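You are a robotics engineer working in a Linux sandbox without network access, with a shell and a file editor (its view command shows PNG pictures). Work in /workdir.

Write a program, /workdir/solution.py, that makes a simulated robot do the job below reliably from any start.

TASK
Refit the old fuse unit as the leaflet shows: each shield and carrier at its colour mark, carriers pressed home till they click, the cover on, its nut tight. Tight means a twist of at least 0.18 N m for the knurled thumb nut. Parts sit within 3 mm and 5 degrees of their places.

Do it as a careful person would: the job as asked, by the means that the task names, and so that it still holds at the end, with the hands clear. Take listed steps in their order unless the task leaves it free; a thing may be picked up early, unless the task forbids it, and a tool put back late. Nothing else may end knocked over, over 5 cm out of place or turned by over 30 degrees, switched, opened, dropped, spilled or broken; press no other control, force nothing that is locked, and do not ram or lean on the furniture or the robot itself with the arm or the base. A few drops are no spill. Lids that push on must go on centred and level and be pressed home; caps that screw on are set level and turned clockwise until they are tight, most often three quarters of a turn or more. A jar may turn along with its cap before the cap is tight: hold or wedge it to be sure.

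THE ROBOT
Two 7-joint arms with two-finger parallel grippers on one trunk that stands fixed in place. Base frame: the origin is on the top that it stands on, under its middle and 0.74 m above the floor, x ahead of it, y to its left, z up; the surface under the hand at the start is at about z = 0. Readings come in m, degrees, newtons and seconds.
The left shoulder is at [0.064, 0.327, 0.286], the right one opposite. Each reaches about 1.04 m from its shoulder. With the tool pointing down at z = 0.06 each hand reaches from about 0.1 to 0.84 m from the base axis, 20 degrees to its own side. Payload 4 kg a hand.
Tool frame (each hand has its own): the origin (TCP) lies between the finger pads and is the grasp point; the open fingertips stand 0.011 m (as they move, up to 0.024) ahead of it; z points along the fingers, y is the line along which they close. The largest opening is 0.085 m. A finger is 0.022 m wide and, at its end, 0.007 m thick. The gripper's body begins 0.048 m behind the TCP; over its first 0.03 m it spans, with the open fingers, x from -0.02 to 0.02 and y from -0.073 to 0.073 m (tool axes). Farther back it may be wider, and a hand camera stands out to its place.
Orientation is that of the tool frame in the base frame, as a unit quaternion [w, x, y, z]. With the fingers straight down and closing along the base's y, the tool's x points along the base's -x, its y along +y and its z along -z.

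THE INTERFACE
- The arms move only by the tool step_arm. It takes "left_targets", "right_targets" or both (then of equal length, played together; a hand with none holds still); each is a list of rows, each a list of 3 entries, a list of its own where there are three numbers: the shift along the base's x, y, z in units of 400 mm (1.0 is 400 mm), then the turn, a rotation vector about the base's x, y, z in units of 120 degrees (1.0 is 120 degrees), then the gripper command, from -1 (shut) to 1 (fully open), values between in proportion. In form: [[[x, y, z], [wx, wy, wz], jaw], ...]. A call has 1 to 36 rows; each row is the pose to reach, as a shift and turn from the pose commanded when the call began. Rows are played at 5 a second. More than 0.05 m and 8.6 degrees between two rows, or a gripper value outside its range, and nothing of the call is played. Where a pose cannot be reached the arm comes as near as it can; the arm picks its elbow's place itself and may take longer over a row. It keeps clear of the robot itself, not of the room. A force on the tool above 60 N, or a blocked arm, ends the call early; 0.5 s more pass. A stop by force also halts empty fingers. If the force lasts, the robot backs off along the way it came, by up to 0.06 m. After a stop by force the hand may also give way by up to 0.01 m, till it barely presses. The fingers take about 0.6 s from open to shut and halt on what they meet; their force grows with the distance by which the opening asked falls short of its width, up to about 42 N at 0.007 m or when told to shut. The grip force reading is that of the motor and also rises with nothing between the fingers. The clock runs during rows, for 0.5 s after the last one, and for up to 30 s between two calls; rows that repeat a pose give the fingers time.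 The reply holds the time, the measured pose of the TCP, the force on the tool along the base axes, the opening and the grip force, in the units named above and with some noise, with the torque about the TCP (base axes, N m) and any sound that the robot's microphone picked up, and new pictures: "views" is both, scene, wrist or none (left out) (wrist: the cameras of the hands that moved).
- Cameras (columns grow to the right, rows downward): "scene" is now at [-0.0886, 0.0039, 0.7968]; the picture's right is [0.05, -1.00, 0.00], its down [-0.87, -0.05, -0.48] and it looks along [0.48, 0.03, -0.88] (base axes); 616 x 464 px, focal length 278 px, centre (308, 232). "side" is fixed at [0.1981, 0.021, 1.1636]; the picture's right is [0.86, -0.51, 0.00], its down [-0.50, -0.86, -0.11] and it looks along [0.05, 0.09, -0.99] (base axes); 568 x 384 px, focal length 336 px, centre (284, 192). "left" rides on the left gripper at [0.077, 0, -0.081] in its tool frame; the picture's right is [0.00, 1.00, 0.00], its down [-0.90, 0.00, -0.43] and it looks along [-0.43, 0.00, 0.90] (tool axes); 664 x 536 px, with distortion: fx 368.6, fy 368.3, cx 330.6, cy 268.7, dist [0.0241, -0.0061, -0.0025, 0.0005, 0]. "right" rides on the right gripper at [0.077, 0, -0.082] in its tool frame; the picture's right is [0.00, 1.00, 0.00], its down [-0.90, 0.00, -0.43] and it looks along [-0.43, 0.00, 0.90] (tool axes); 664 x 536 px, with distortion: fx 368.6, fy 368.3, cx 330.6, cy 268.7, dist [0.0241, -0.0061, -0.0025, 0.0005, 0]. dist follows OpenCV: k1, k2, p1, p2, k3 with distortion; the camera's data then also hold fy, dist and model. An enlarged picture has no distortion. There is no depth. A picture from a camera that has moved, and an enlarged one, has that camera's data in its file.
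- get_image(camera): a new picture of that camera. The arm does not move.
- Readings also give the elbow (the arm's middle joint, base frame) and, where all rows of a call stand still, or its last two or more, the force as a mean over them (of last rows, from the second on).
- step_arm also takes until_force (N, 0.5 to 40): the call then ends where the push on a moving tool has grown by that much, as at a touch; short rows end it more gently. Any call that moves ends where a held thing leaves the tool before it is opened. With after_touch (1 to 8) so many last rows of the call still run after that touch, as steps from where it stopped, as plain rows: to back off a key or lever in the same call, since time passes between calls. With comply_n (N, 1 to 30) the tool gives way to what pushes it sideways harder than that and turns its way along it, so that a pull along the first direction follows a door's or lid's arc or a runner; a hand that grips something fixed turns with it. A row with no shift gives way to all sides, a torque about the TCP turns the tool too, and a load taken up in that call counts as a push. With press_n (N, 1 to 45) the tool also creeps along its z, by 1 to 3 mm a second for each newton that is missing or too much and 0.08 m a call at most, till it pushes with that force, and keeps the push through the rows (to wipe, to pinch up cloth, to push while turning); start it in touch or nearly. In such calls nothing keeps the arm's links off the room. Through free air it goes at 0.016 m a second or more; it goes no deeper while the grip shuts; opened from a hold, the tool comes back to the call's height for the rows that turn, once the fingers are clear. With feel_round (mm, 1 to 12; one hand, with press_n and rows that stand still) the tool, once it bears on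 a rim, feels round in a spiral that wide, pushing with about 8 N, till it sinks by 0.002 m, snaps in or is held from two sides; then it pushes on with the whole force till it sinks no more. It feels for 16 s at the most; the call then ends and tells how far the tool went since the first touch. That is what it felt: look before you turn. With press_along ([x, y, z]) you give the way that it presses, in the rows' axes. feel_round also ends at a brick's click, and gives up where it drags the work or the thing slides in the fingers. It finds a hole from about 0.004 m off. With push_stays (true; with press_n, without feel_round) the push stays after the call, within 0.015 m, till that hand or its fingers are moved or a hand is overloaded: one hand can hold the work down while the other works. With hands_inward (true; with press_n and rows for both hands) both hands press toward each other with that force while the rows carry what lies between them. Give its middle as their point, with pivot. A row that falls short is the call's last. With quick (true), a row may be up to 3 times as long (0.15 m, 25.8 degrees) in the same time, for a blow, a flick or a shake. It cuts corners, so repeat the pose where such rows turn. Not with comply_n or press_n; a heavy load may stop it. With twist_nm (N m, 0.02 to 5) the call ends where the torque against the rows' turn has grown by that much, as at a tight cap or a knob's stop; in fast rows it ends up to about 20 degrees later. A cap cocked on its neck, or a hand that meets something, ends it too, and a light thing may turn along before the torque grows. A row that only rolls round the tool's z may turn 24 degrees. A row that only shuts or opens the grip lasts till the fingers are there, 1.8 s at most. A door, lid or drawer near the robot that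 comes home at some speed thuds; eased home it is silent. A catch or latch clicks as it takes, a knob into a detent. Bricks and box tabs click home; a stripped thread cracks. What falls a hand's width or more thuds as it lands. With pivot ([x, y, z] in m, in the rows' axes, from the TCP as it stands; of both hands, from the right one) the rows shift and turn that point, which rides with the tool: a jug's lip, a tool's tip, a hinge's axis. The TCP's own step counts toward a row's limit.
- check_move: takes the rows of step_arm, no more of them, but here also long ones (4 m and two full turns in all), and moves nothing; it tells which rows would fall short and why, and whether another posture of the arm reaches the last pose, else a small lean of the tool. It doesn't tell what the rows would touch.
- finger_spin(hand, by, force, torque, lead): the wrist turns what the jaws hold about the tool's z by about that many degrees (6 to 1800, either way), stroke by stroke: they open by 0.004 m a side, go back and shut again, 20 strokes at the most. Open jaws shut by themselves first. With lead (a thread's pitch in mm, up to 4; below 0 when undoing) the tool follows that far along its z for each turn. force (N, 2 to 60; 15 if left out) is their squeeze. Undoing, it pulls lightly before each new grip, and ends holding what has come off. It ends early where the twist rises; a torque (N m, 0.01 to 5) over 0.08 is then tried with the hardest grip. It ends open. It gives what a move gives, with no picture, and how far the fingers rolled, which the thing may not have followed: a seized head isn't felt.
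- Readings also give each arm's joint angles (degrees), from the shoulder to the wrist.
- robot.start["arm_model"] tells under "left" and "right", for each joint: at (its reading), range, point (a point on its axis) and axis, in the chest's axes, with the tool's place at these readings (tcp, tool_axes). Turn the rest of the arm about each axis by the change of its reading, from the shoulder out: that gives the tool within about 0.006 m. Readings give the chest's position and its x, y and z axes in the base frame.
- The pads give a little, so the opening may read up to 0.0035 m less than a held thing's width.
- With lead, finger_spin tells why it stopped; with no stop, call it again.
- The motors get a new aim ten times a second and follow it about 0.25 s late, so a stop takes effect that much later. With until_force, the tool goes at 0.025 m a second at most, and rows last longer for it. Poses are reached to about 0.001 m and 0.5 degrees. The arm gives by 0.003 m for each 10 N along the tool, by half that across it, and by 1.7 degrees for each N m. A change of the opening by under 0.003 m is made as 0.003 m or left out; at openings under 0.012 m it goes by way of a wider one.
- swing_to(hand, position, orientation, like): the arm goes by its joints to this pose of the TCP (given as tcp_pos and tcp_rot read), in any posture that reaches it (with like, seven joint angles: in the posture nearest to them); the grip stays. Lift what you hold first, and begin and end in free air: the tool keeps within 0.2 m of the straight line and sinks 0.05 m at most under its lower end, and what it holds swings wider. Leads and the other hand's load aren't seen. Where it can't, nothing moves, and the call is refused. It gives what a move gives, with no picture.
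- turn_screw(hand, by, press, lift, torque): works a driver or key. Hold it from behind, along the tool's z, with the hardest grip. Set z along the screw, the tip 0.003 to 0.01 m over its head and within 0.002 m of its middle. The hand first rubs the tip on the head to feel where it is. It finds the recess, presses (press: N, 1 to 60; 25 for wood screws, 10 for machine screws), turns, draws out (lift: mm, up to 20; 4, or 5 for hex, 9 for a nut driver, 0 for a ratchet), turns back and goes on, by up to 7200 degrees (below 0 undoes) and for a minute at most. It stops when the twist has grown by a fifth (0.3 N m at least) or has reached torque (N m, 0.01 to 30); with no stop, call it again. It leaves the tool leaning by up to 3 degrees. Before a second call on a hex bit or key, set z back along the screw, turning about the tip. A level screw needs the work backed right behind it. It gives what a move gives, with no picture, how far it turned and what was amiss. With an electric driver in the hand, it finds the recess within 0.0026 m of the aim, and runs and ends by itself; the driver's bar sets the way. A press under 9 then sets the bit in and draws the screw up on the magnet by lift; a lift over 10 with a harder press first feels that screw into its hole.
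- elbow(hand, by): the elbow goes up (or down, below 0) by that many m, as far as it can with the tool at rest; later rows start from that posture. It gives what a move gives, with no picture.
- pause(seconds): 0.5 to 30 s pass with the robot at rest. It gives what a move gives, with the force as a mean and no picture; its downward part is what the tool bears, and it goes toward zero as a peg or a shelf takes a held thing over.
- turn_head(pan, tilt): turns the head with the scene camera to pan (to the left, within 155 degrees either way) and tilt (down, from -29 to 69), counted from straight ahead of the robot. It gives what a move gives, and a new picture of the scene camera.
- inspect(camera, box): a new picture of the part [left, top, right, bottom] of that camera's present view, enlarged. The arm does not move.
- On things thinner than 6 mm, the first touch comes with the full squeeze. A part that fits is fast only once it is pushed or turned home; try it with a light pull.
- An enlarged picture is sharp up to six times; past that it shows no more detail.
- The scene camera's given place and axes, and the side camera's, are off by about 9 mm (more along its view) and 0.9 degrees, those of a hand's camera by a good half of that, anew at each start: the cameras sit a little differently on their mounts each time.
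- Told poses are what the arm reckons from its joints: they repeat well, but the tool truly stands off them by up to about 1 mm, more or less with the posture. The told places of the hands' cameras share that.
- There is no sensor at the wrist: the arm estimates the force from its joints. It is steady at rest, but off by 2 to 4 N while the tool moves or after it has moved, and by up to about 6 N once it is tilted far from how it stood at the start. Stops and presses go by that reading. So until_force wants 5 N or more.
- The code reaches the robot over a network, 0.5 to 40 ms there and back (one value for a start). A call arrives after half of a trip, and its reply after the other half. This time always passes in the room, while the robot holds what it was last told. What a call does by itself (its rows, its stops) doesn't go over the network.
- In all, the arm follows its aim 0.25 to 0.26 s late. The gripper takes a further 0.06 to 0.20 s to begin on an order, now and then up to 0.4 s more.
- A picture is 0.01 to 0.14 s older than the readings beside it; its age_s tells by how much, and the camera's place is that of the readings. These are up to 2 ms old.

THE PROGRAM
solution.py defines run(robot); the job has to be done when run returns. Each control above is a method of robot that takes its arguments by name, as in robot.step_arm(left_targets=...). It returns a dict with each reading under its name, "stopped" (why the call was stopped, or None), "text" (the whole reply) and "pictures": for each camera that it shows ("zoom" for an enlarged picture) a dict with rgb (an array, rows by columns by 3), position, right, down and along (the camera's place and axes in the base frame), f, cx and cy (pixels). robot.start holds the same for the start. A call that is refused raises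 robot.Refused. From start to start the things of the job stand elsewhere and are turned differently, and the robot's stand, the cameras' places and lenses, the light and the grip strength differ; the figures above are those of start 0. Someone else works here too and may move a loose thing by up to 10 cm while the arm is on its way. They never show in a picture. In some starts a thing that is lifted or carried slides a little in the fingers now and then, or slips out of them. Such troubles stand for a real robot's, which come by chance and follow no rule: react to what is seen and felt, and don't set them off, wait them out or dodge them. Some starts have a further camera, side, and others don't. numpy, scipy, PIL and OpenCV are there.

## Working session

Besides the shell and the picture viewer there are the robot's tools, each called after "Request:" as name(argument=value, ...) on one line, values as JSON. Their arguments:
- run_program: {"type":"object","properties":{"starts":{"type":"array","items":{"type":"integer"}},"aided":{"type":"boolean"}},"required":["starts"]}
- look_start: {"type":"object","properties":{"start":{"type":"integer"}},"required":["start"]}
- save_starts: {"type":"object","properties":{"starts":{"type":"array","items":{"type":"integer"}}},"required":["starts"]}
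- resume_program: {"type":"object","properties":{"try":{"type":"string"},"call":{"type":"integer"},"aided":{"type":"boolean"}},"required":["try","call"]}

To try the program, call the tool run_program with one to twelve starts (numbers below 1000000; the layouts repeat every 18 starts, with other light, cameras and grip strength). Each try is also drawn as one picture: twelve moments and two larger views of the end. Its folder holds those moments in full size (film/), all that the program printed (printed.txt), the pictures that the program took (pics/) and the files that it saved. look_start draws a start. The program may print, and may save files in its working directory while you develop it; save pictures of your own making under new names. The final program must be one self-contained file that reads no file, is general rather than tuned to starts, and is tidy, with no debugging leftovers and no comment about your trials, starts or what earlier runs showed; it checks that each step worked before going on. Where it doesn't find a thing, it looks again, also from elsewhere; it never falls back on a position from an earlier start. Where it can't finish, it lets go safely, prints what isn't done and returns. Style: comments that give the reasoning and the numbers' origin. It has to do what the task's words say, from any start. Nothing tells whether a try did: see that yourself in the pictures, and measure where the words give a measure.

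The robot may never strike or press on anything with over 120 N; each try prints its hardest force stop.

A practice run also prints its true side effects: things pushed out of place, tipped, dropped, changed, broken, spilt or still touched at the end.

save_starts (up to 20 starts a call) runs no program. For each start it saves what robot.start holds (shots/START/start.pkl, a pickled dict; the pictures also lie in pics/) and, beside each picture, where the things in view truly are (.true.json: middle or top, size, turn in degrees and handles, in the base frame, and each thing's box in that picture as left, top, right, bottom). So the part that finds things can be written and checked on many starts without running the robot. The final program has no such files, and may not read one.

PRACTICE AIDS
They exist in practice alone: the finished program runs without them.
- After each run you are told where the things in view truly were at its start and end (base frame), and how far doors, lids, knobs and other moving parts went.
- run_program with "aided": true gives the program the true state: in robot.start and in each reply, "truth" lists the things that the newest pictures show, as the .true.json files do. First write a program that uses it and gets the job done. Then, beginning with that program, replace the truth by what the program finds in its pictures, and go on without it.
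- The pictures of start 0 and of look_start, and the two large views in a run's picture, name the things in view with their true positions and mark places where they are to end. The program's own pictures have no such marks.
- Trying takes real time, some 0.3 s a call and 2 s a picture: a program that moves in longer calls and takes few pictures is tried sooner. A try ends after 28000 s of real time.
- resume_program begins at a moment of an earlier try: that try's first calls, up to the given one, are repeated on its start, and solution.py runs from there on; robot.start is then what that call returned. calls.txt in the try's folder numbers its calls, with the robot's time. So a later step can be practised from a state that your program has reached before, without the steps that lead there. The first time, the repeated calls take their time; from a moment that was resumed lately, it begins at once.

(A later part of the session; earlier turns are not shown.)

```bash
cd /workdir && cat src/i_job.py
```

```text
# ---------------------------------------------------------------------------- the job

THREAD_PITCH = 0.8   # millimetres; the nut goes down 5.4 mm in 6.7 turns
TIGHTENING = 0.25    # N m; the job asks for 0.18
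SEATED = 1.6 * MM    # how far off its seat's height a part may feel; the arm itself is off by up to 1 mm


def in_seat(pose, seat):
    """Whether a part stands upright within a seat's outline, either way round, at whatever height."""
    step = inverse(seat) @ pose
    return np.linalg.norm(step[:2, 3]) < 4 * MM and abs(step[2, 2]) > math.cos(6 * DEG)


class Job(Scout):
    """Takes the parts, one by one, to their seats."""

    def __init__(self, robot):
        super().__init__(robot)
        self.colours = None      # of the six ways
        self.felt = [-0.5 * MM]  # how high over their seats fitted parts have felt; the pads give by this much
        self.attempt = None      # the arm, and the tool pose that it is now making for

    def seat(self, kind, colour):
        way = WAYS[self.colours.index(colour)] * MM if colour else 0
        return self.bench.unit @ frame((way, 0, kind.seat_height))

    def undone(self):
        """The parts that are not yet fitted, in the leaflet's order."""
        return [part for part in PARTS if not (self.bench.known(*part) and self.bench.known(*part).seated)]

    # ------------------------------------------------------------------------ taking a part

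    def come_over(self, thing, move):
        arm = move.pick.arm
        self.attempt = arm, thing.pose @ inverse(move.pick.grip.pose)
        arm.set_fingers(move.pick.opening)
        self.travel(arm, move.start)

    def approach(self, thing, seat):
        """Bring a hand over a part, and see it there with a hand's camera. Gives the part and its move."""
        part = thing.kind, thing.colour
        move = self.planner.next_move(thing, seat)
        for _ in range(4):
            self.come_over(thing, move)
            # The part may have been moved in the meantime, so only what is seen now counts.
            before, before.match = thing, 0.0
            seen = self.bench.study(move.pick.arm.look())
            if not any(each is self.bench.known(*part) and each.match > 0.5 for each in seen):
                self.peek(before.place)
            self.bench.forget(before)
            thing = self.find(*part)
            move = self.planner.next_move(thing, seat)
            if np.linalg.norm(thing.place - before.place) < 25 * MM:
                self.come_over(thing, move)
                return thing, move
        raise Setback(f"the {thing} is not seen in the same place twice")

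    def take(self, thing, pick):
        """Come down round a part, grip it and lift it."""
        arm, tool = pick.arm, thing.pose @ inverse(pick.grip.pose)
        arm.line(frame(pick.lift) @ tool)
        if not arm.dip(tool):
            raise Setback(f"the fingers met something by the {thing}")
        arm.settle(tool)
        arm.set_fingers(0)
        if abs(arm.opening - pick.grip.width) > 2.5 * MM:
            arm.set_fingers(pick.opening)
            raise Setback(f"the fingers did not close on the {thing}")
        # The pads have centred and squared it; along them it sits where the hand really came to.
        held = pick.grip.pose.copy()
        held[[0, 2], 3] = (inverse(arm.pose) @ thing.pose)[[0, 2], 3]
        self.bench.forget(thing)
        arm.load, arm.grip = thing, replace(pick.grip, pose=held)
        arm.retreat()

    def measure_load(self, arm, view):
        """Find how the load now sits in the fingers. Gives how far it has slid and turned, if it shows."""
        before = arm.grip.pose
        held = fit_load(view, arm.load.kind, arm.pose, before, arm.opening)
        if held is None:
            return math.inf, math.inf
        arm.grip = replace(arm.grip, pose=held)
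        return apart(before, held)

    # ------------------------------------------------------------------------ putting it down

    def carry(self, arm, move):
        self.attempt = arm, move.goal @ inverse(arm.grip.pose)
        self.travel(arm, move.end)

    def height_over(self, arm, goal):
        return (arm.pose @ arm.grip.pose)[2, 3] - goal[2, 3]

    def lower(self, arm, goal, hover, force=TOUCH):
        """Lower the load toward a goal until it bears. Gives how high over the goal it then is."""
        tool = goal @ inverse(arm.grip.pose)
        arm.line(raised(tool, RISE))
        # The arm strays by up to 1 mm on its way; a halt just before the touch takes that out.
        if arm.dip(raised(tool, hover)):
            arm.settle(raised(tool, hover))
            arm.dip(raised(arm.pose, -hover), force, stride=3 * MM)
            arm.bear_down(force)
        return self.height_over(arm, goal)

    def let_go(self, arm):
        thing = arm.unload()
        self.bench.things.append(thing)
        arm.set_fingers(arm.grip.width + SPARES[-1])
        arm.retreat()
        return thing

    def stand_down(self, arm, goal):
        """Stand the load on a free spot."""
        # Where it can't be seen how the load sits, it may hang lower than it did.
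        slack = 5 * MM if self.measure_load(arm, arm.look())[0] < math.inf else 20 * MM
        if self.lower(arm, goal, slack) > slack:
            self.bench.bare &= np.linalg.norm(self.bench.cells - goal[:3, 3], axis=2) > 0.06
            raise Setback(f"the spot for the {arm.load} is not free")
        self.let_go(arm)

    def aim(self, arm, goal):
        """Measure the load and its seat in one view, so that the camera's errors cancel. Gives the seat."""
        thing, view = arm.load, arm.look()
        slid, turned = self.measure_load(arm, view)
        # A crooked grip would tilt the fingers onto the unit; the nut must lie on the wrist's axis.
        if slid > 8 * MM or turned > (3 if thing.kind is NUT else 10) * DEG:
            raise Setback(f"the {thing} has slid in the fingers")
        if thing.kind is COVER:
            return goal    # it hides the unit
        error = self.bench.measure_unit(view) @ inverse(self.bench.unit)
        if thing.kind is CARRIER:
            # Its blades go through the shield, which has half a millimetre of play in its pocket.
            shield = error @ self.bench.known(SHIELD, thing.colour).pose
            pose, share = fit_thing(view, SHIELD, shield, spread_of((0.6, 0.6, 0.1), (0.1, 0.1, 0.6)),
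                                    self.bench.screens())
            error = pose @ inverse(shield) @ error if share > 0.4 else error
        return error @ goal

    def enter(self, arm, goal):
        """Bring the load into its seat, by sight and then by feel."""
        kind = arm.load.kind
        entered = kind.bears + max(SEATED, (kind.misses - kind.bears) / 4 * (kind is CARRIER))
        # The slots' chamfers guide the blades only under a firmer push.
        force = 14 if kind is CARRIER else TOUCH
        for _ in range(3):
            seat = self.aim(arm, goal)
            height = self.lower(arm, seat, kind.misses + 4 * MM, force)
            if entered < height < kind.misses + 3 * MM:
                arm.bear_down(force, rows=6, feel_round=3)
            if kind is COVER and SEATED / 2 < self.height_over(arm, seat) < 5 * MM:
                # An end may ride on one of the ribs that flank it; a turn to and fro lets it drop.
                arm.rows(np.outer([0.5, 1, 0.5, 0, -0.5, -1, -0.5, 0, 0], [0, 0, 0, 0, 0, DEG]), press_n=force)
            if self.height_over(arm, seat) < entered:
                return
            # A nut that holds against a light pull is on the thread, and has only slid in the fingers.
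            if kind is NUT and not arm.dip(raised(arm.pose, 12 * MM), 2 * TOUCH, stride=2 * MM):
                return
            arm.retreat()
        raise Setback(f"the {arm.load} does not go in")

    # ------------------------------------------------------------------------ driving it home

    def check(self, arm, thing, seat):
        """Make sure by sight that a part is in its seat, now that the hand has left it."""
        pose, share = fit_thing(arm.look(), thing.kind, raised(seat, thing.kind.bears),
                                spread_of((2, 2, 2), (0.5, 0.5, 2)), self.bench.screens())
        if share < 0.4 or not in_seat(pose, seat) or apart(pose, seat)[1] > 4 * DEG:
            arm.fallen = thing
            self.bench.forget(thing)
            raise Setback(f"the {thing} is not in its seat")

    def start_thread(self, arm):
        """Give the nut a first turn about its own axis, so that it is on the thread when the hand leaves it."""
        nut = nudged(arm.pose @ arm.grip.pose, spread_of((0, 0, 0), (0, 0, -45)))
        arm.line(nut @ inverse(arm.grip.pose), press_n=5)

    def screw_down(self, arm, seat):
        """Spin the nut down its thread and tighten it."""
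        # The fingertips stay 4 mm over the cover; the pads are long enough for all of the nut's way.
        place = seat[:3, 3] + (tip_reach(2 * NUT.half[0]) - NUT.grip_depth) * UP
        postures = self.planner.spinning_postures(arm, place)
        if not len(postures):
            raise Setback(f"the {arm.side} arm has no room to turn the nut")
        opening = 2 * NUT.half[0] + 10 * MM
        arm.set_fingers(opening)
        self.travel(arm, postures[0])
        tool = frame_of(place, arm.pose[:3, 0], -UP)
        arm.line(raised(tool, RISE))
        # Left to itself, finger_spin winds the wrist to its limit, which swings the elbow far aside.
        # So it is asked for one stroke at a time; the thread takes about 20.
        for stroke in range(32):
            if not arm.dip(tool):
                raise Setback("the fingers met something by the nut")
            # A weak grip may slip on the tight nut before the twist is reached; then a little less will do.
            arm.call(self.robot.finger_spin, hand=arm.side, by=120, lead=THREAD_PITCH,
                     torque=TIGHTENING if stroke < 26 else 0.2)
            # It is tight when a whole new stroke meets the twist at once.
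            if "rose to the torque" in arm.reply["text"] and arm.reply["fingers rolled"] < 25:
                break
        else:
            raise Setback("the nut does not come tight")
        # The wrist's torque reading wanders by 0.15 N m, so turn on until the hardest grip slips.
        arm.line(tool)
        arm.set_fingers(0)
        arm.shift((0, 0, 0), (0, 0, -90 * DEG))
        arm.set_fingers(opening)
        arm.retreat()

    def press(self, arm, kind, seat):
        """Press on a part's top with the shut fingertips. Gives how high it then stands over its seat."""
        top = carried(seat, (22 * MM * (kind is COVER), 0, kind.half[2]))    # between stud and handle
        tool = frame_of(top + tip_reach(0) * UP, arm.pose[:3, 0], -UP)
        arm.set_fingers(0)
        arm.line(raised(tool, arm.pose[2, 3] - tool[2, 3]))
        arm.dip(raised(tool, kind.bears))
        arm.bear_down(TOUCH)

        def height():
            return arm.pose[2, 3] - tool[2, 3]

        # Push fits take up to 45 N. A carrier that gives no click under all of that, and yet stands
        # at its seat's height, has clicked before. Other parts only get a second, firmer touch.
        unlatched = kind is CARRIER
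        for force in (25, 35, 45, 45) if unlatched else (14,):
            if height() < kind.bears + 4 * MM and (unlatched or height() > SEATED / 2):
                arm.bear_down(force, rows=8)
                unlatched &= "snap" not in str(arm.reply.get("heard"))
        found = height()
        arm.retreat()
        return found

    def secure(self, arm, thing, seat):
        """With the empty hand over a part that is in its seat: see that it is, and drive it home."""
        self.check(arm, thing, seat)
        if thing.kind is NUT:
            self.screw_down(arm, seat)
        # What all parts have in common is an error in the unit's height, not in theirs.
        felt = self.press(arm, thing.kind, seat)
        height = felt - np.median(self.felt)
        if not -2 * SEATED < height < SEATED:
            raise Setback(f"the {thing} stands {height / MM:.1f} mm over its seat")
        self.felt.append(felt)
        thing.pose, thing.seated = seat, True
        self.planner.failed.clear()

    # ------------------------------------------------------------------------ the whole job

    def advance(self, kind, colour):
        """Move a part on by one step: to its seat if it can go there, else to a free spot."""
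        self.glance()
        seat, thing = self.seat(kind, colour), self.find(kind, colour)
        if in_seat(thing.pose, seat) and thing.place[2] < seat[2, 3] + kind.bears + 2.5 * MM:
            move = self.planner.next_move(thing, seat)
            self.come_over(thing, move)
            self.secure(move.pick.arm, thing, seat)
            return
        thing, move = self.approach(thing, seat)
        arm = move.pick.arm
        self.take(thing, move.pick)
        self.glance()
        self.carry(arm, move)
        if not move.final:
            self.stand_down(arm, move.goal)
            return
        self.enter(arm, move.goal)
        if kind is NUT:
            self.start_thread(arm)
        self.let_go(arm)
        self.secure(arm, thing, seat)

    def note(self, reason):
        """Tell of a setback, and keep the planner from making for the same pose again."""
        print(f"Trying again: {reason}")
        if self.attempt:
            self.planner.failed.append(self.attempt)
        self.attempt = None

    def empty(self, arm):
        """Bring a hand back into free air, and stand its load on a free spot."""
        for _ in range(5):
            try:
                arm.retreat()
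                if arm.load:
                    self.glance()
                    move = self.planner.way_down(arm, self.seat(arm.load.kind, arm.load.colour))
                    if move is None:
                        raise Setback(f"no free spot for the {arm.load}")
                    self.carry(arm, move)
                    self.stand_down(arm, move.goal)
                return
            except TROUBLES as reason:
                self.note(reason)
        # With no way to a chosen spot, the table right below will do, but only if it is bare.
        spots = self.bench.free_spots(0.06)[0]
        if not arm.load or not (np.linalg.norm((spots - arm.pose[:3, 3])[:, :2], axis=1) < 0.03).any():
            raise Setback(f"the {arm.side} hand cannot be brought clear")
        arm.dip(raised(arm.pose, -arm.pose[2, 3]))
        self.let_go(arm)

    def recover(self):
        """After a setback: get the hands empty and clear, and look for what has fallen."""
        for arm in self.arms:
            self.empty(arm)
            fallen, arm.fallen = arm.fallen, None
            if fallen:
                self.peek(fallen.place * [1, 1, 0])

    def work(self):
        """Fit the parts kind by kind. A part that gives trouble waits until the others have had their turn."""
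        setbacks = dict.fromkeys(PARTS, 0)

        def remoteness(part):
            """How far a part lies from the hand that is at work."""
            thing = self.bench.known(*part)
            arm = max(self.arms, key=lambda each: effort(each.posture, self.planner.parked[each]))
            return np.linalg.norm(thing.place - arm.pose[:3, 3]) if thing else math.inf

        # No part takes more than three moves, unless something goes wrong.
        for _ in range(5 * len(PARTS)):
            undone = self.undone()
            if not undone:
                return
            part = min((part for part in undone if part[0] is undone[0][0]),
                       key=lambda part: (setbacks[part], remoteness(part)))
            if setbacks[part] > 5:
                return
            try:
                if setbacks[part] > 1:
                    self.survey()
                self.advance(*part)
            except TROUBLES as reason:
                self.note(reason)
                setbacks[part] += 1
                self.recover()

    def do(self):
        for _ in range(3):
            try:
                self.colours = self.prepare()
                break
            except TROUBLES as reason:
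                self.note(reason)
        else:
            return
        self.work()
        self.park(self.arms)


def run(robot):
    job = Job(robot)
    try:
        job.do()
    except TROUBLES as reason:
        print(f"Stopped: {reason}")
    undone = [f"{colour} {kind.name}".strip() for kind, colour in job.undone()]
    print("Not done: " + ", ".join(undone) if undone else "The fuse unit is refitted.")
```

```bash
cd /workdir && cat src/a_geometry.py src/b_models.py
```

```text
"""Refit the old fuse unit: six shields, six carriers, the cover, then the thumb nut.

The head camera gives the overview. Each hand camera is calibrated on the unit, finds a
part once more just before it is gripped, and measures the held part against its seat.
A part that cannot go straight to its seat (it lies on its side, or too near an arm's foot,
or out of reach of the arm that reaches the seat) is first stood upright on a free spot.
Every step is checked by touch and by sight, and repeated from what is then seen.

Poses are 4 x 4 matrices in the base frame, in metres and radians.
"""
import itertools
import math
from dataclasses import dataclass, field, replace
from functools import cached_property, lru_cache

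import cv2
import numpy as np
from scipy.optimize import least_squares, linear_sum_assignment
from scipy.sparse.csgraph import dijkstra
from scipy.spatial.transform import Rotation

MM = 0.001
DEG = math.pi / 180
UP = np.array([0.0, 0.0, 1.0])


class Setback(Exception):
    """A step did not work; the caller recovers, looks again and tries anew."""


class Refusal(Setback):
    """The robot refused a call; nothing has moved."""


# A degenerate picture can also upset a fit or a drawing; that is handled like any setback.
TROUBLES = (Setback, ValueError, cv2.error)


# ---------------------------------------------------------------------------- geometry

def frame(position=(0, 0, 0), turn=(0, 0, 0)):
    """The pose with this position and this rotation vector."""
    pose = np.eye(4)
    pose[:3, :3] = cv2.Rodrigues(np.array(turn, float))[0]
    pose[:3, 3] = position
    return pose


def frame_of(position, x_axis, z_axis):
    """The pose with this z axis, and with its x axis as near to the given one as can be."""
    z_axis = normed(z_axis)
    y_axis = normed(np.cross(z_axis, x_axis))
    pose = np.eye(4)
    pose[:3] = np.column_stack([np.cross(y_axis, z_axis), y_axis, z_axis, position])
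    return pose


def yawed(angle, position=(0, 0, 0)):
    return frame(position, (0, 0, angle))


def raised(pose, height):
    return frame((0, 0, height)) @ pose


def inverse(pose):
    return np.linalg.inv(pose)


def carried(pose, points):
    """Points given in a pose's own frame, in the frame that the pose is given in."""
    return np.asarray(points) @ pose[:3, :3].T + pose[:3, 3]


def normed(vectors):
    return np.asarray(vectors) / (np.linalg.norm(vectors, axis=-1, keepdims=True) + 1e-12)


def rotation_vector(pose):
    return Rotation.from_matrix(pose[:3, :3]).as_rotvec()


def apart(first, second):
    """The distance and the angle between two poses."""
    step = inverse(first) @ second
    return np.linalg.norm(step[:3, 3]), np.linalg.norm(rotation_vector(step))


def circle(sides):
    angles = np.arange(sides) * 2 * math.pi / sides
    return np.column_stack([np.cos(angles), np.sin(angles)])


SQUARE = np.array([[1.0, 1.0], [-1.0, 1.0], [-1.0, -1.0], [1.0, -1.0]])


def signed_distance(points, pose, half, cylinder):
    """How far points lie from the surface of a box or a cylinder (or of several); below zero inside."""
    beyond = np.abs((points - pose[..., None, :3, 3]) @ pose[..., :3, :3])
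    beyond[..., 0] = np.where(cylinder[..., None], np.hypot(beyond[..., 0], beyond[..., 1]), beyond[..., 0])
    beyond[..., 1] -= cylinder[..., None] * 10
    beyond -= half[..., None, :]
    return np.linalg.norm(np.maximum(beyond, 0), axis=-1) + np.minimum(beyond.max(-1), 0)


@dataclass(eq=False)
class Solid:
    """A box, or a cylinder along its own z, by its middle and its half sizes."""
    pose: np.ndarray
    half: np.ndarray
    cylinder: bool = False

    def at(self, pose):
        return Solid(pose @ self.pose, self.half, self.cylinder)

    def grown(self, margin):
        return Solid(self.pose, self.half + margin, self.cylinder)

    @property
    def rim(self):
        return (circle(20) if self.cylinder else SQUARE) * self.half[:2]

    @property
    def corners(self):
        levels = [np.column_stack([self.rim, np.full(len(self.rim), z)])
                  for z in (-self.half[2], self.half[2])]
        return carried(self.pose, np.vstack(levels))

    def distance(self, point):
        return signed_distance(point, self.pose, self.half, np.asarray(self.cylinder))[0]

    def hides(self, eye, points):
        """Which points the solid hides from the eye."""
        start = (eye - self.pose[:3, 3]) @ self.pose[:3, :3]
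        rays = (points - eye) @ self.pose[:3, :3] + 1e-12
        cuts = np.stack([(-self.half - start) / rays, (self.half - start) / rays])
        if self.cylinder:
            square = (rays[:, :2] ** 2).sum(1)
            nearest = -rays[:, :2] @ start[:2] / square
            chord = np.sqrt(np.maximum(nearest ** 2 - (start[:2] @ start[:2] - self.half[0] ** 2) / square, 0))
            cuts[..., :2] = np.stack([nearest - chord, nearest + chord])[..., None]
        enter, leave = cuts.min(0).max(-1), cuts.max(0).min(-1)
        return (enter < leave) & (enter < 1) & (enter > 0)

    def balls(self):
        """Rows of x, y, z, radius that stand for the solid: balls inside it, and its corners."""
        radius = self.half.min()
        spans = [np.linspace(radius - half, half - radius, 1 + math.ceil((half / radius - 1) * 1.5))
                 for half in self.half]
        middles = carried(self.pose, list(itertools.product(*spans)))
        corners = self.corners[::2 if self.cylinder else 1]
        return np.vstack([np.column_stack([middles, np.full(len(middles), radius)]),
                          np.column_stack([corners, np.zeros(len(corners))])])


def box(x, y, z, cylinder=False):
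    """A solid from its spans along x, y and z, in millimetres."""
    spans = np.array([x, y, z], float) * MM
    return Solid(frame(spans.mean(1)), np.abs(spans[:, 1] - spans[:, 0]) / 2, cylinder)


def post(radius, z):
    """An upright cylinder round the z axis, in millimetres."""
    return box((-radius, radius), (-radius, radius), z, cylinder=True)


def rod(start, end, radius):
    """A cylinder between two points, in metres."""
    axis = np.subtract(end, start)
    pose = frame_of(np.add(start, end) / 2, np.eye(3)[np.argmin(np.abs(axis))], axis)
    return Solid(pose, np.array([radius, radius, np.linalg.norm(axis) / 2]), cylinder=True)


def placed(solids, pose, margin=0.0):
    return [solid.at(pose).grown(margin) for solid in solids]


def gaps(clusters, solids):
    """For each solid and each cluster of balls, the least distance; over 30 mm, a lower bound."""
    shapes = [np.array([getattr(solid, name) for solid in solids]) for name in ("pose", "half", "cylinder")]
    middles = clusters[..., :3].mean(1)
    bounds = (np.linalg.norm(clusters[..., :3] - middles[:, None], axis=2) + clusters[..., 3]).max(1)
    least = signed_distance(middles, *shapes) - bounds
    solid, cluster = np.nonzero(least < 30 * MM)
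    near = signed_distance(clusters[cluster, :, :3], *(shape[solid] for shape in shapes))
    least[solid, cluster] = (near - clusters[cluster, :, 3]).min(1)
    return least


# ---------------------------------------------------------------------------- shapes
# Sizes are in millimetres and were measured in calibrated pictures and by touch.

# A point on an edge: its direction, the normals of the two faces that meet there, the way
# to its darker side if that is known, whether it shows even when both faces are in view,
# and the radius to which it is rounded.
EDGE = np.dtype([("point", float, 3), ("along", float, 3), ("faces", float, (2, 3)),
                 ("dark", float, 3), ("crease", bool), ("rounding", float)])


def edge(start, end, faces, dark=(0, 0, 0), crease=True, rounding=0.0):
    """Points along one edge, clear of its corners; long edges get them more thinly."""
    length = np.linalg.norm(end - start)
    count = max(1, round(2.5 * math.sqrt(length / MM)) - 3)
    shares = np.arange(1, count + 1)[:, None] / (count + 1)
    points = np.zeros(count, EDGE)
    points["point"], points["along"] = start + shares * (end - start), (end - start) / length
    points["faces"], points["dark"], points["crease"], points["rounding"] = faces, dark, crease, rounding
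    return points


def moved_edges(edges, pose):
    edges = edges.copy()
    for name in ("point", "along", "faces", "dark"):
        edges[name] = edges[name] @ pose[:3, :3].T
    edges["point"] += pose[:3, 3]
    return edges


def solid_edges(solid, rounding=0.0):
    """A solid's edges. The points of a rounded edge lie on the axis of its rounding."""
    low, high = np.split(solid.grown(-rounding).corners, 2)
    axis = solid.pose[:3, 2]
    sides = normed(np.cross(np.roll(low, -1, 0) - low, axis))
    return np.concatenate([edge(start, end, (sides[i - 1], face), crease=sharp and not rounding, rounding=rounding)
                           for i in range(len(low)) for start, end, face, sharp in (
                               (low[i - 1], low[i], -axis, True), (high[i - 1], high[i], axis, True),
                               (low[i], high[i], sides[i], not solid.cylinder))])


def patch_edges(solid, face=1):
    """The rim of a hole or of a printed patch on a solid's top (1) or bottom (-1): dark inside."""
    rim = np.split(solid.corners, 2)[face > 0]
    axis = solid.pose[:3, 2]
    return np.concatenate([edge(start, end, (face * axis,) * 2, normed(np.cross(axis, end - start)))
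                           for start, end in zip(np.roll(rim, 1, 0), rim)])


# The ways in which a box can lie.
FLAT, OVER = frame(), frame(turn=(0, math.pi, 0))
ON_SIDE, ON_END = frame(turn=(0, math.pi / 2, 0)), frame(turn=(math.pi / 2, 0, 0))


@dataclass(eq=False)
class Kind:
    """A kind of loose thing. Its z is up when it is fitted, and it is gripped along its y."""
    name: str
    solids: list                 # its body first, round the origin
    rests: tuple = (FLAT,)       # the ways in which it can lie
    holes: list = field(default_factory=list)
    rounding: float = 0.0        # of its body's edges
    reversible: bool = False     # the same when turned over
    grip_depth: float = 0.0      # how far the fingertips go below the body's middle
    seat_height: float = 0.0     # of the body's middle over the unit's face, when fitted
    bears: float = 0.0           # how high over its seat it rests when it has just been put in
    misses: float = 0.0          # and how high if it has missed its way in

    @cached_property
    def edges(self):
        return np.concatenate([solid_edges(self.solids[0], self.rounding), *map(solid_edges, self.solids[1:])]
                              + [patch_edges(hole, face) for hole in self.holes for face in (1, -1)])

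    @cached_property
    def cores(self):
        """Its solids, shrunk so that they hide its far edges and not its near ones."""
        return [solid.grown(-0.4 * MM - (solid is self.solids[0]) * self.rounding / 2) for solid in self.solids]

    @cached_property
    def corners(self):
        return np.vstack([solid.corners for solid in self.solids])

    @property
    def half(self):
        return self.solids[0].half

    def lowest(self, pose):
        return carried(pose, self.corners)[:, 2].min()

    def resting(self, turn, x, y, level):
        """The pose of such a thing when it stands turned like this on a surface at this level."""
        pose = frame((x, y, 0))
        pose[:3, :3] = turn[:3, :3]
        return raised(pose, level - self.lowest(pose))


BLADE_SPOTS = (-15, 15)
SHIELD = Kind("shield", [box((-13, 13), (-26, 26), (-6, 6))], (FLAT, ON_SIDE, ON_END),
              [box((-5.5, 5.5), (y - 1.75, y + 1.75), (-6, 6)) for y in BLADE_SPOTS], 1.3 * MM, reversible=True,
              grip_depth=1.3 * MM, seat_height=2 * MM, misses=4 * MM)
CARRIER = Kind("carrier", [box((-11, 11), (-24, 24), (-13, 13))]
               + [box((-5, 5), (y - 1.3, y + 1.3), (-31, -13)) for y in BLADE_SPOTS],
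               (FLAT, ON_SIDE, OVER, ON_END), rounding=2.1 * MM,
               grip_depth=6 * MM, seat_height=21 * MM, bears=6 * MM, misses=18 * MM)
COVER = Kind("cover", [box((-135, 135), (-37, 37), (-21.5, 21.5))]
             + [box((x - 25, x + 25), (-7, 7), (21.5, 36.5)) for x in (-67, 67)],
             holes=[post(3.5, (18, 21.5))], seat_height=21.5 * MM, misses=10.4 * MM)
NUT = Kind("nut", [post(13, (-5.25, 5.25)), post(7, (-9.75, -5.25))], (FLAT, OVER, ON_END),
           [post(3.3, (-9.75, 5.25))], grip_depth=6 * MM, seat_height=52.8 * MM, bears=5.6 * MM, misses=8.4 * MM)
HOLDER = Kind("holder", [box((-75, 75), (-70, 70), (-11, 11))])


@dataclass(eq=False)
class Thing:
    """A loose thing as it was last seen."""
    kind: Kind
    colour: str
    pose: np.ndarray
    match: float = 0.0           # how well the picture bore it out, from 0 to 1
    grain: float = MM            # the size of a pixel on it
    seated: bool = False
    shades: tuple = ()           # of a white or grey part: how white each view found it

    def __str__(self):
        return f"{self.colour} {self.kind.name}".strip()

    @property
    def place(self):
        return self.pose[:3, 3]

    @property
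    def trust(self):
        return self.match / math.sqrt(self.grain)

    def solids(self, margin=0.0):
        return placed(self.kind.solids, self.pose, margin)

    def add_shades(self, shades):
        """A shadow can make white look grey, so all views of a pale part have a say."""
        self.shades += shades
        if self.shades:
            self.colour = "white" if np.mean(self.shades) > 0 else "grey"


# The unit. Its frame stands on its face at the foot of the stud, x toward the main switch.
FACE_HEIGHT = 42 * MM
WAYS = (-108, -66, -24, 24, 66, 108)
CASE = box((-154, 204.5), (-61.5, 47.5), (-30, 0))
BOARD = box((-172, 222), (-77, 63), (-42, -30))
SWITCH = box((155, 195), (-30, 30), (0, 12))
LEVER = box((164, 186), (-24, 0), (12, 28))
STUD = post(2.75, (0, 51))
RIBS = [box((-132, 132), (side * 37.5, side * 41), (0, 3)) for side in (-1, 1)]
MARKS = [box((x - 18.5, x + 18.5), (-52.5, -41.6), (0.2, 0.2)) for x in WAYS]
POCKETS = [box((x - 13.5, x + 13.5), (-26.5, 26.5), (-4, 0)) for x in WAYS]
SLOTS = [box((x - 6, x + 6), (y - 2.4, y + 2.4), (-4, -4)) for x in WAYS for y in BLADE_SPOTS]
UNIT_SOLIDS = [CASE, BOARD, SWITCH, LEVER, STUD, *RIBS]
UNIT_EDGES = np.concatenate([patch_edges(patch) for patch in MARKS + POCKETS + SLOTS])

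# The leaflet leans on its stand like a tent, 420 wide, 193 deep and 265 high. Its frame stands on
# the middle of its front foot, x away from the robot.
LEAFLET_HALF_WIDTH = 210
LEAFLET_SOLIDS = [box((-2, 2), (-LEAFLET_HALF_WIDTH, LEAFLET_HALF_WIDTH), (0, math.hypot(run, 265)))
                  .at(frame((foot * MM, 0, 0), (0, math.atan2(run, 265), 0)))
                  for foot, run in ((0, 125), (193, -68))]

# The robot's own mast: foot, ball joint, bracket, pole and head.
MAST = [post(51, (0, 36)), post(36, (36, 90)), box((-130, 74), (-24, 24), (82, 108)),
        rod((0.02, 0, 0.1), (-0.13, 0, 0.75), 0.025), box((-200, -30), (-90, 90), (720, 880))]
TABLE = box((-100, 800), (-1300, 1300), (-100, 0))
WALL = box((720, 900), (-1500, 1500), (0, 1500))
CLUTTER = box((-100, 800), (-1300, 1300), (0, 60))    # any loose thing, seen or not, is lower
```

```bash
cd /workdir && cat src/c_arm.py
```

```text
# ---------------------------------------------------------------------------- the arms

FULL_OPENING = 85 * MM
PAD_HALF_WIDTH = 11 * MM
TOUCH = 8            # newtons; ends a guarded move, and is well over the force reading's 2 to 4 N of error
CLEAR = 1.5 * MM     # the least that the hand keeps from anything, on top of that thing's own margin


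def tip_reach(opening):
    """How far the fingertips stand ahead of the TCP.

    They swing on a link; this arc gives the stated 11 mm when open and 24 mm at the most.
    """
    return math.sqrt((57.15 * MM) ** 2 - (opening / 2 - 5.4 * MM) ** 2) - 32.5 * MM


def finger_solids(opening):
    """Tips, pads and knuckles in the tool frame: stated sizes, the rest from pictures."""
    tip, inner = tip_reach(opening) / MM, opening / 2 / MM
    return [box((-width, width), (side * inner, side * (inner + thickness)), z)
            for side in (-1, 1)
            for width, thickness, z in ((11, 7, (tip - 7, tip)), (11, 13, (tip - 40, tip - 6)),
                                        (18, 31, (-60, tip - 40)))]


# The gripper's body, its neck, a plug on the neck, the camera and the camera's housing.
PALM = [box((-20, 20), (-73, 73), (-95, -48)), post(42, (-200, -90)),
        box((-53, -30), (-18, 18), (-125, -80)), box((60, 101), (-17, 17), (-118, -77)),
        box((35, 83), (-46, 46), (-186, -138))]
PALM_BALLS = np.vstack([solid.balls() for solid in PALM])

# Upper arm, forearm and wrist run between these joints. The links are 46 mm in radius; the
# rest is for their bends and for the elbow, whose place the arm picks by itself.
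LINKS = ((1, 3, 0.068), (3, 5, 0.062), (5, 6, 0.054))


@lru_cache
def hand_balls(opening, kind=None, grip=None):
    """The hand, and a thing of this kind in this grip, as balls in the tool frame."""
    load = placed(kind.solids, grip.pose) if kind else []
    return np.vstack([PALM_BALLS] + [solid.balls() for solid in finger_solids(opening) + load])


def balls_at(balls, poses):
    middles = np.einsum("nij,bj->nbi", poses[:, :3, :3], balls[:, :3]) + poses[:, None, :3, 3]
    return np.concatenate([middles, np.broadcast_to(balls[:, 3:], (*middles.shape[:2], 1))], 2)


class Chain:
    """One arm's kinematics from the robot's own arm model. A posture is seven joint angles."""

    def __init__(self, start, side):
        model = start["arm_model"][side]
        axes = np.array(start["chest axes"])
        chest = frame_of(start["chest position"], axes[0], axes[2])
        self.home, self.limits = np.radians(model["at"]), np.radians(model["range"])
        self.points = carried(chest, model["point"])
        self.axes = normed(np.array(model["axis"]) @ chest[:3, :3].T)
        self.tool = chest @ frame_of(model["tcp"], model["tool_axes"][0], model["tool_axes"][2])
        # With all joints at zero the arm stands straight up, which shows its lengths.
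        self.upright, joints, axes = (value[0] for value in self.forward(np.zeros(7)))
        self.signs = np.sign(axes.sum(1))
        self.shoulder = np.array([*joints[0, :2], joints[1, 2]])
        self.lengths = np.diff([*joints[[1, 3, 5], 2], self.upright[2, 3]])

    def forward(self, postures):
        """For each posture the tool's pose, a point on each joint, and each joint's axis."""
        turns = np.atleast_2d(postures) - self.home
        poses = np.tile(np.eye(4), (len(turns), 1, 1))
        joints, axes = np.empty((2, len(turns), 7, 3))
        for index, (point, axis) in enumerate(zip(self.points, self.axes)):
            joints[:, index] = poses[:, :3, :3] @ point + poses[:, :3, 3]
            axes[:, index] = poses[:, :3, :3] @ axis
            step = Rotation.from_rotvec(turns[:, index, None] * axis).as_matrix()
            poses[:, :3, :3] = poses[:, :3, :3] @ step
            poses[:, :3, 3] = joints[:, index] - poses[:, :3, :3] @ point
        return poses @ self.tool, joints, axes

    def follow(self, postures, pose):
        """Bring postures to a near pose with the least joint motion; tell which got there."""
        for _ in range(5):
            poses, joints, axes = self.forward(postures)
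            turns = Rotation.from_matrix(pose[:3, :3] @ poses[:, :3, :3].transpose(0, 2, 1))
            misses = np.hstack([pose[:3, 3] - poses[:, :3, 3], 0.3 * turns.as_rotvec()])
            rates = np.concatenate([np.cross(axes, poses[:, None, :3, 3] - joints), 0.3 * axes], 2)
            damped = rates.transpose(0, 2, 1) @ rates + 1e-5 * np.eye(6)
            postures = postures + (rates @ np.linalg.solve(damped, misses[..., None]))[..., 0]
        return postures, np.linalg.norm(misses, axis=1) < 0.2 * MM

    def slack(self, postures):
        """How far the tightest joint is from where it should stop.

        Near a limit the arm would swing its elbow elsewhere, so 4 degrees are kept from it.
        The elbow's bend follows from the reach alone, and may come closer.
        """
        spare = np.minimum(postures - self.limits[:, 0], self.limits[:, 1] - postures)
        return (spare - np.array([4, 4, 4, 0.7, 4, 4, 4]) * DEG).min(-1)

    def postures(self, pose):
        """Postures for a tool pose, with the elbow up or swung aside by up to 60 degrees."""
        upper, fore, hand = self.lengths
        wrist = pose[:3, 3] - hand * pose[:3, 2] - self.shoulder
        span = np.linalg.norm(wrist)
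        # The elbow's limit keeps the wrist 0.243 m from the shoulder.
        if not 0.245 < span < upper + fore - 0.01:
            return np.zeros((0, 7))
        above, aside, toward = frame_of((0, 0, 0), UP, wrist)[:3, :3].T
        along = (span ** 2 + upper ** 2 - fore ** 2) / (2 * span)
        swings = np.arange(-60, 61, 20)[:, None] * DEG
        elbows = along * toward + math.sqrt(upper ** 2 - along ** 2) * (
            np.cos(swings) * above + np.sin(swings) * aside)
        hinges = normed(np.cross(elbows, wrist - elbows))
        first, second = (np.stack([np.cross(hinges, link), hinges, link], 2)
                         for link in (normed(elbows), normed(wrist - elbows)))
        bend = np.full((len(swings), 1), math.acos(first[0, :, 2] @ second[0, :, 2]))
        last = second.transpose(0, 2, 1) @ pose[:3, :3] @ self.upright[:3, :3].T
        found = np.vstack([np.hstack([shoulder, bend, roll])
                           for shoulder in self.ball_joint(first) for roll in self.ball_joint(last)])
        # That ignores the few millimetres of offset between the links; follow() takes them up.
        found, reached = self.follow(found * self.signs, pose)
        found = (found + math.pi) % (2 * math.pi) - math.pi
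        # Keeping the shoulder's turn and both links' rolls small keeps all postures in one family,
        # with short ways between them, and none that reaches round behind the mast.
        untwisted = (np.abs(found[:, [0, 2, 4]]) < np.array([128, 92, 120]) * DEG).all(1)
        return found[reached & untwisted & (self.slack(found) > 0)]

    @staticmethod
    def ball_joint(turns):
        """The two sets of roll, bend, roll angles that give each rotation."""
        angles = np.column_stack([np.arctan2(turns[:, 1, 2], turns[:, 0, 2]),
                                  np.arccos(np.clip(turns[:, 2, 2], -1, 1)),
                                  np.arctan2(turns[:, 2, 1], -turns[:, 2, 0])])
        return angles, angles * [1, -1, 1] + [math.pi, 0, math.pi]

    def link_balls(self, joints):
        """The links as balls, for each set of joint points, from the middle of the upper arm on."""
        shares = np.linspace(1 / 6, 1, 6)[:, None]
        links = [np.concatenate([joints[:, [start]] * (1 - shares) + joints[:, [end]] * shares,
                                 np.full((len(joints), len(shares), 1), radius)], 2)
                 for start, end, radius in LINKS]
        return np.concatenate(links, 1)[:, 2:]

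    def solids(self, posture, opening):
        """The moving part of the arm as solids."""
        pose, joints, _ = (value[0] for value in self.forward(posture))
        links = [rod(joints[start], joints[end], radius).grown(np.array([0, 0, 0.05]))
                 for start, end, radius in LINKS]
        return links + placed(PALM + finger_solids(opening), pose)

    @cached_property
    def foot(self):
        """The column under the shoulder, with the socket block at its back."""
        return placed([post(49, (0, 200)), box((-72, 0), (-40, 40), (0, 90)), post(64, (200, 335))],
                      frame((*self.shoulder[:2], 0)))


def effort(start, ends):
    """The cost of going from one posture to others.

    The longest joint travel sets the time; an elbow that ends swung aside costs extra.
    """
    travel = np.abs(ends - start)
    return travel.max(-1) + 0.2 * travel.sum(-1) + 0.5 * np.abs(ends[..., 2])


class Arm:
    """One arm: its readings, its moves and what it holds."""

    def __init__(self, robot, side):
        self.robot, self.side, self.chain = robot, side, Chain(robot.start, side)
        self.asked_opening = FULL_OPENING
        self.load = None           # the Thing in the fingers
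        self.grip = None           # how it is held
        self.fallen = None         # a Thing that has left the fingers, where it was last held
        self.refuge = None         # the pose in free air from which the hand has come down
        self.correction = None     # from the camera's told place to its true one
        self.read(robot.start)
        # Where the camera sits on the tool, as told; it gives the tool's pose for a picture.
        self.mount = inverse(self.pose) @ camera_pose(robot.start["pictures"][side])

    def read(self, reply):
        w, x, y, z = reply[f"{self.side}_tcp_rot"]
        self.pose = frame(reply[f"{self.side}_tcp_pos"], Rotation.from_quat([x, y, z, w]).as_rotvec())
        self.posture = np.radians(reply[f"{self.side}_joint angles"])
        self.opening = reply[f"{self.side}_gripper_width"]
        self.reply = reply

    def call(self, control, **arguments):
        """Run a control, and raise a Setback if it is refused or if the load is gone after it."""
        try:
            self.read(control(**arguments))
        except self.robot.Refused as reason:
            raise Refusal(f"refused: {reason}") from None
        # The pads give by up to 3.5 mm; less than that, and the fingers have shut on nothing.
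        if self.load and self.opening < self.grip.width - 5 * MM:
            self.fallen = self.unload()
            raise Setback(f"the {self.fallen} left the fingers")

    def unload(self):
        thing, self.load = self.load, None
        thing.pose = self.pose @ self.grip.pose
        return thing

    def rows(self, steps, **options):
        """Play rows, each a shift and a rotation vector from the pose now commanded."""
        jaw = 2 * self.asked_opening / FULL_OPENING - 1
        rows = [[[float(value) / 0.4 for value in step[:3]],
                 [float(value) / (120 * DEG) for value in step[3:]], float(jaw)] for step in steps]
        self.call(self.robot.step_arm, **{f"{self.side}_targets": rows}, **options)

    def shift(self, offset, turn=(0, 0, 0), stride=25 * MM, **options):
        """Move in a straight line, and rest for a row so that the arm catches up."""
        count = math.ceil(max(np.linalg.norm(offset) / stride, np.linalg.norm(turn) / (7 * DEG), 1))
        shares = np.append(np.linspace(0, 1, min(count, 35) + 1)[1:], 1)
        self.rows(shares[:, None] * np.append(offset, turn), **options)

    def line(self, pose, **options):
        self.shift(pose[:3, 3] - self.pose[:3, 3], rotation_vector(pose @ inverse(self.pose)), **options)

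    def settle(self, pose):
        """Take out the last of the miss at a pose; the joints stick, and stop up to 1 mm short."""
        for _ in range(3):
            distance, angle = apart(self.pose, pose)
            if distance < 0.25 * MM and angle < 0.2 * DEG:
                return
            self.line(pose)

    def dip(self, pose, force=TOUCH, **options):
        """Go toward a pose until something is met; retreat() leads back. Tells whether it got there."""
        self.refuge = self.pose if self.refuge is None else self.refuge
        self.line(pose, until_force=force, **options)
        return apart(self.pose, pose)[0] < 2.5 * MM

    def bear_down(self, force, rows=4, **options):
        """Push straight down with a force; the push ends with the call."""
        self.rows(np.zeros((rows, 6)), press_n=force, press_along=[0, 0, -1], **options)

    def retreat(self):
        refuge, self.refuge = self.refuge, None
        if refuge is not None:
            self.line(refuge)

    def set_fingers(self, opening):
        if min(opening, FULL_OPENING) != self.asked_opening:
            self.asked_opening = min(opening, FULL_OPENING)
            self.rows(np.zeros((2, 6)))

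    def look(self):
        """A new view from the hand's camera, which also tells where the tool now stands."""
        view = View(self.robot.get_image(camera=self.side)["pictures"][self.side], self.correction)
        self.pose = view.told @ inverse(self.mount)
        return view

    def hand_solids(self):
        """The fingers and their load, where they are now."""
        load = placed(self.load.kind.solids, self.grip.pose) if self.load else []
        return placed(finger_solids(self.opening) + load, self.pose)

    def balls(self):
        return hand_balls(self.opening, self.load.kind, self.grip) if self.load else hand_balls(self.opening)

    def reach(self, pose, lift, balls, solids):
        """Postures with the tool shifted off a pose by `lift`, from which it can go straight there."""
        levels = np.array([frame(share * lift) @ pose for share in np.linspace(1, 0, 4)])
        if gaps(balls_at(balls, levels), solids).min() < CLEAR:
            return np.zeros((0, 7))
        tops = track = self.chain.postures(levels[0])
        if not len(tops):
            return tops
        room = np.full(len(tops), np.inf)
        for level in levels:
            track, good = self.chain.follow(track, level)
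            good &= (self.chain.slack(track) > 0) & (np.abs(track - tops).max(1) < 35 * DEG)
            links = self.chain.link_balls(self.chain.forward(track)[1])
            room = np.minimum(room, np.where(good, gaps(links, solids).min(0), -1))
        # Postures that are much more cramped than the best are left out.
        return tops[room > np.clip(0.7 * room.max(), 0, 20 * MM)]

    def clearances(self, postures, balls, solids):
        """For each posture and each solid, how far the arm stays from it."""
        poses, joints, _ = self.chain.forward(postures)
        return np.minimum(gaps(balls_at(balls, poses), solids), gaps(self.chain.link_balls(joints), solids)).T

    def route(self, start, goal, balls, solids):
        """Postures that lead to the goal along straight joint lines clear of the solids, or None."""
        ends = np.array([start, goal])
        # 12 mm to spare, except round solids that the ends themselves are nearer to.
        wanted = np.minimum(12 * MM, self.clearances(ends, balls, solids).min(0) - 1 * MM)

        def clear(first, last):
            count = 2 + int(np.abs(last - first).max() / (2 * DEG))
            return (self.clearances(np.linspace(first, last, count), balls, solids) > wanted).all()

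        if clear(start, goal):
            return [goal]
        # Ways round: the direct way with the arm raised high, where the wrist is free to turn; the
        # direct way lifted by several heights; and postures scattered about those.
        stops = []
        for posture in np.linspace(start, goal, 5):
            stops += [np.array([share * posture[0], *np.radians([20, 0, 80]), *posture[4:]]) for share in (1, 0.5)]
            pose = self.chain.forward(posture)[0][0]
            for height in (0.04, 0.09, 0.16, 0.25):
                posture = self.chain.follow(posture, raised(pose, height))[0][0]
                stops.append(posture)
        scatter = np.random.default_rng(0).normal
        stops = np.vstack([stops, *(scatter(stops, size * DEG) for size in (8, 15, 25, 35))])
        stops = stops[(self.chain.slack(stops) > 0) & (self.clearances(stops, balls, solids) > wanted).all(1)]
        nodes = np.vstack([ends, stops])
        costs = effort(nodes[:, None], nodes[None]) ** 1.2 + 0.5
        for _ in range(150):
            previous = dijkstra(costs, indices=1, return_predecessors=True)[1]
            if previous[0] < 0:
                break
            path = [0]
            while path[-1] != 1:
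                path.append(previous[path[-1]])
            blocked = next((leg for leg in zip(path, path[1:]) if not clear(*nodes[list(leg)])), None)
            if blocked is None:
                return list(nodes[path[1:]])
            costs[blocked] = costs[blocked[::-1]] = np.inf
        return None

    def swing(self, goal):
        """Go along the straight joint line to a posture."""
        poses = self.chain.forward(np.linspace(self.posture, goal, 15))[0]
        path = poses[:, :3, 3]
        x, y, z, w = Rotation.from_matrix(poses[-1, :3, :3]).as_quat().tolist()
        # swing_to keeps the tool within 0.2 m of the straight line and at most 0.05 m under its lower
        # end. A line that strays farther is halved, and so is a long one that is refused all the same.
        stray = np.linalg.norm(path - np.linspace(path[0], path[-1], 15), axis=1).max()
        halve = stray > 0.17 or path[:, 2].min() < min(path[0, 2], path[-1, 2]) - 0.04
        if not halve:
            try:
                self.call(self.robot.swing_to, hand=self.side, position=path[-1].tolist(),
                          orientation=[w, x, y, z], like=np.degrees(goal).tolist())
            except Refusal:
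                halve = np.abs(goal - self.posture).max() > 20 * DEG
                if not halve:
                    raise
        if halve:
            self.swing((self.posture + goal) / 2)
            self.swing(goal)
        distance, angle = apart(self.pose, poses[-1])
        if distance > 10 * MM or angle > 3 * DEG:
            raise Setback(f"the {self.side} arm stopped short")
```

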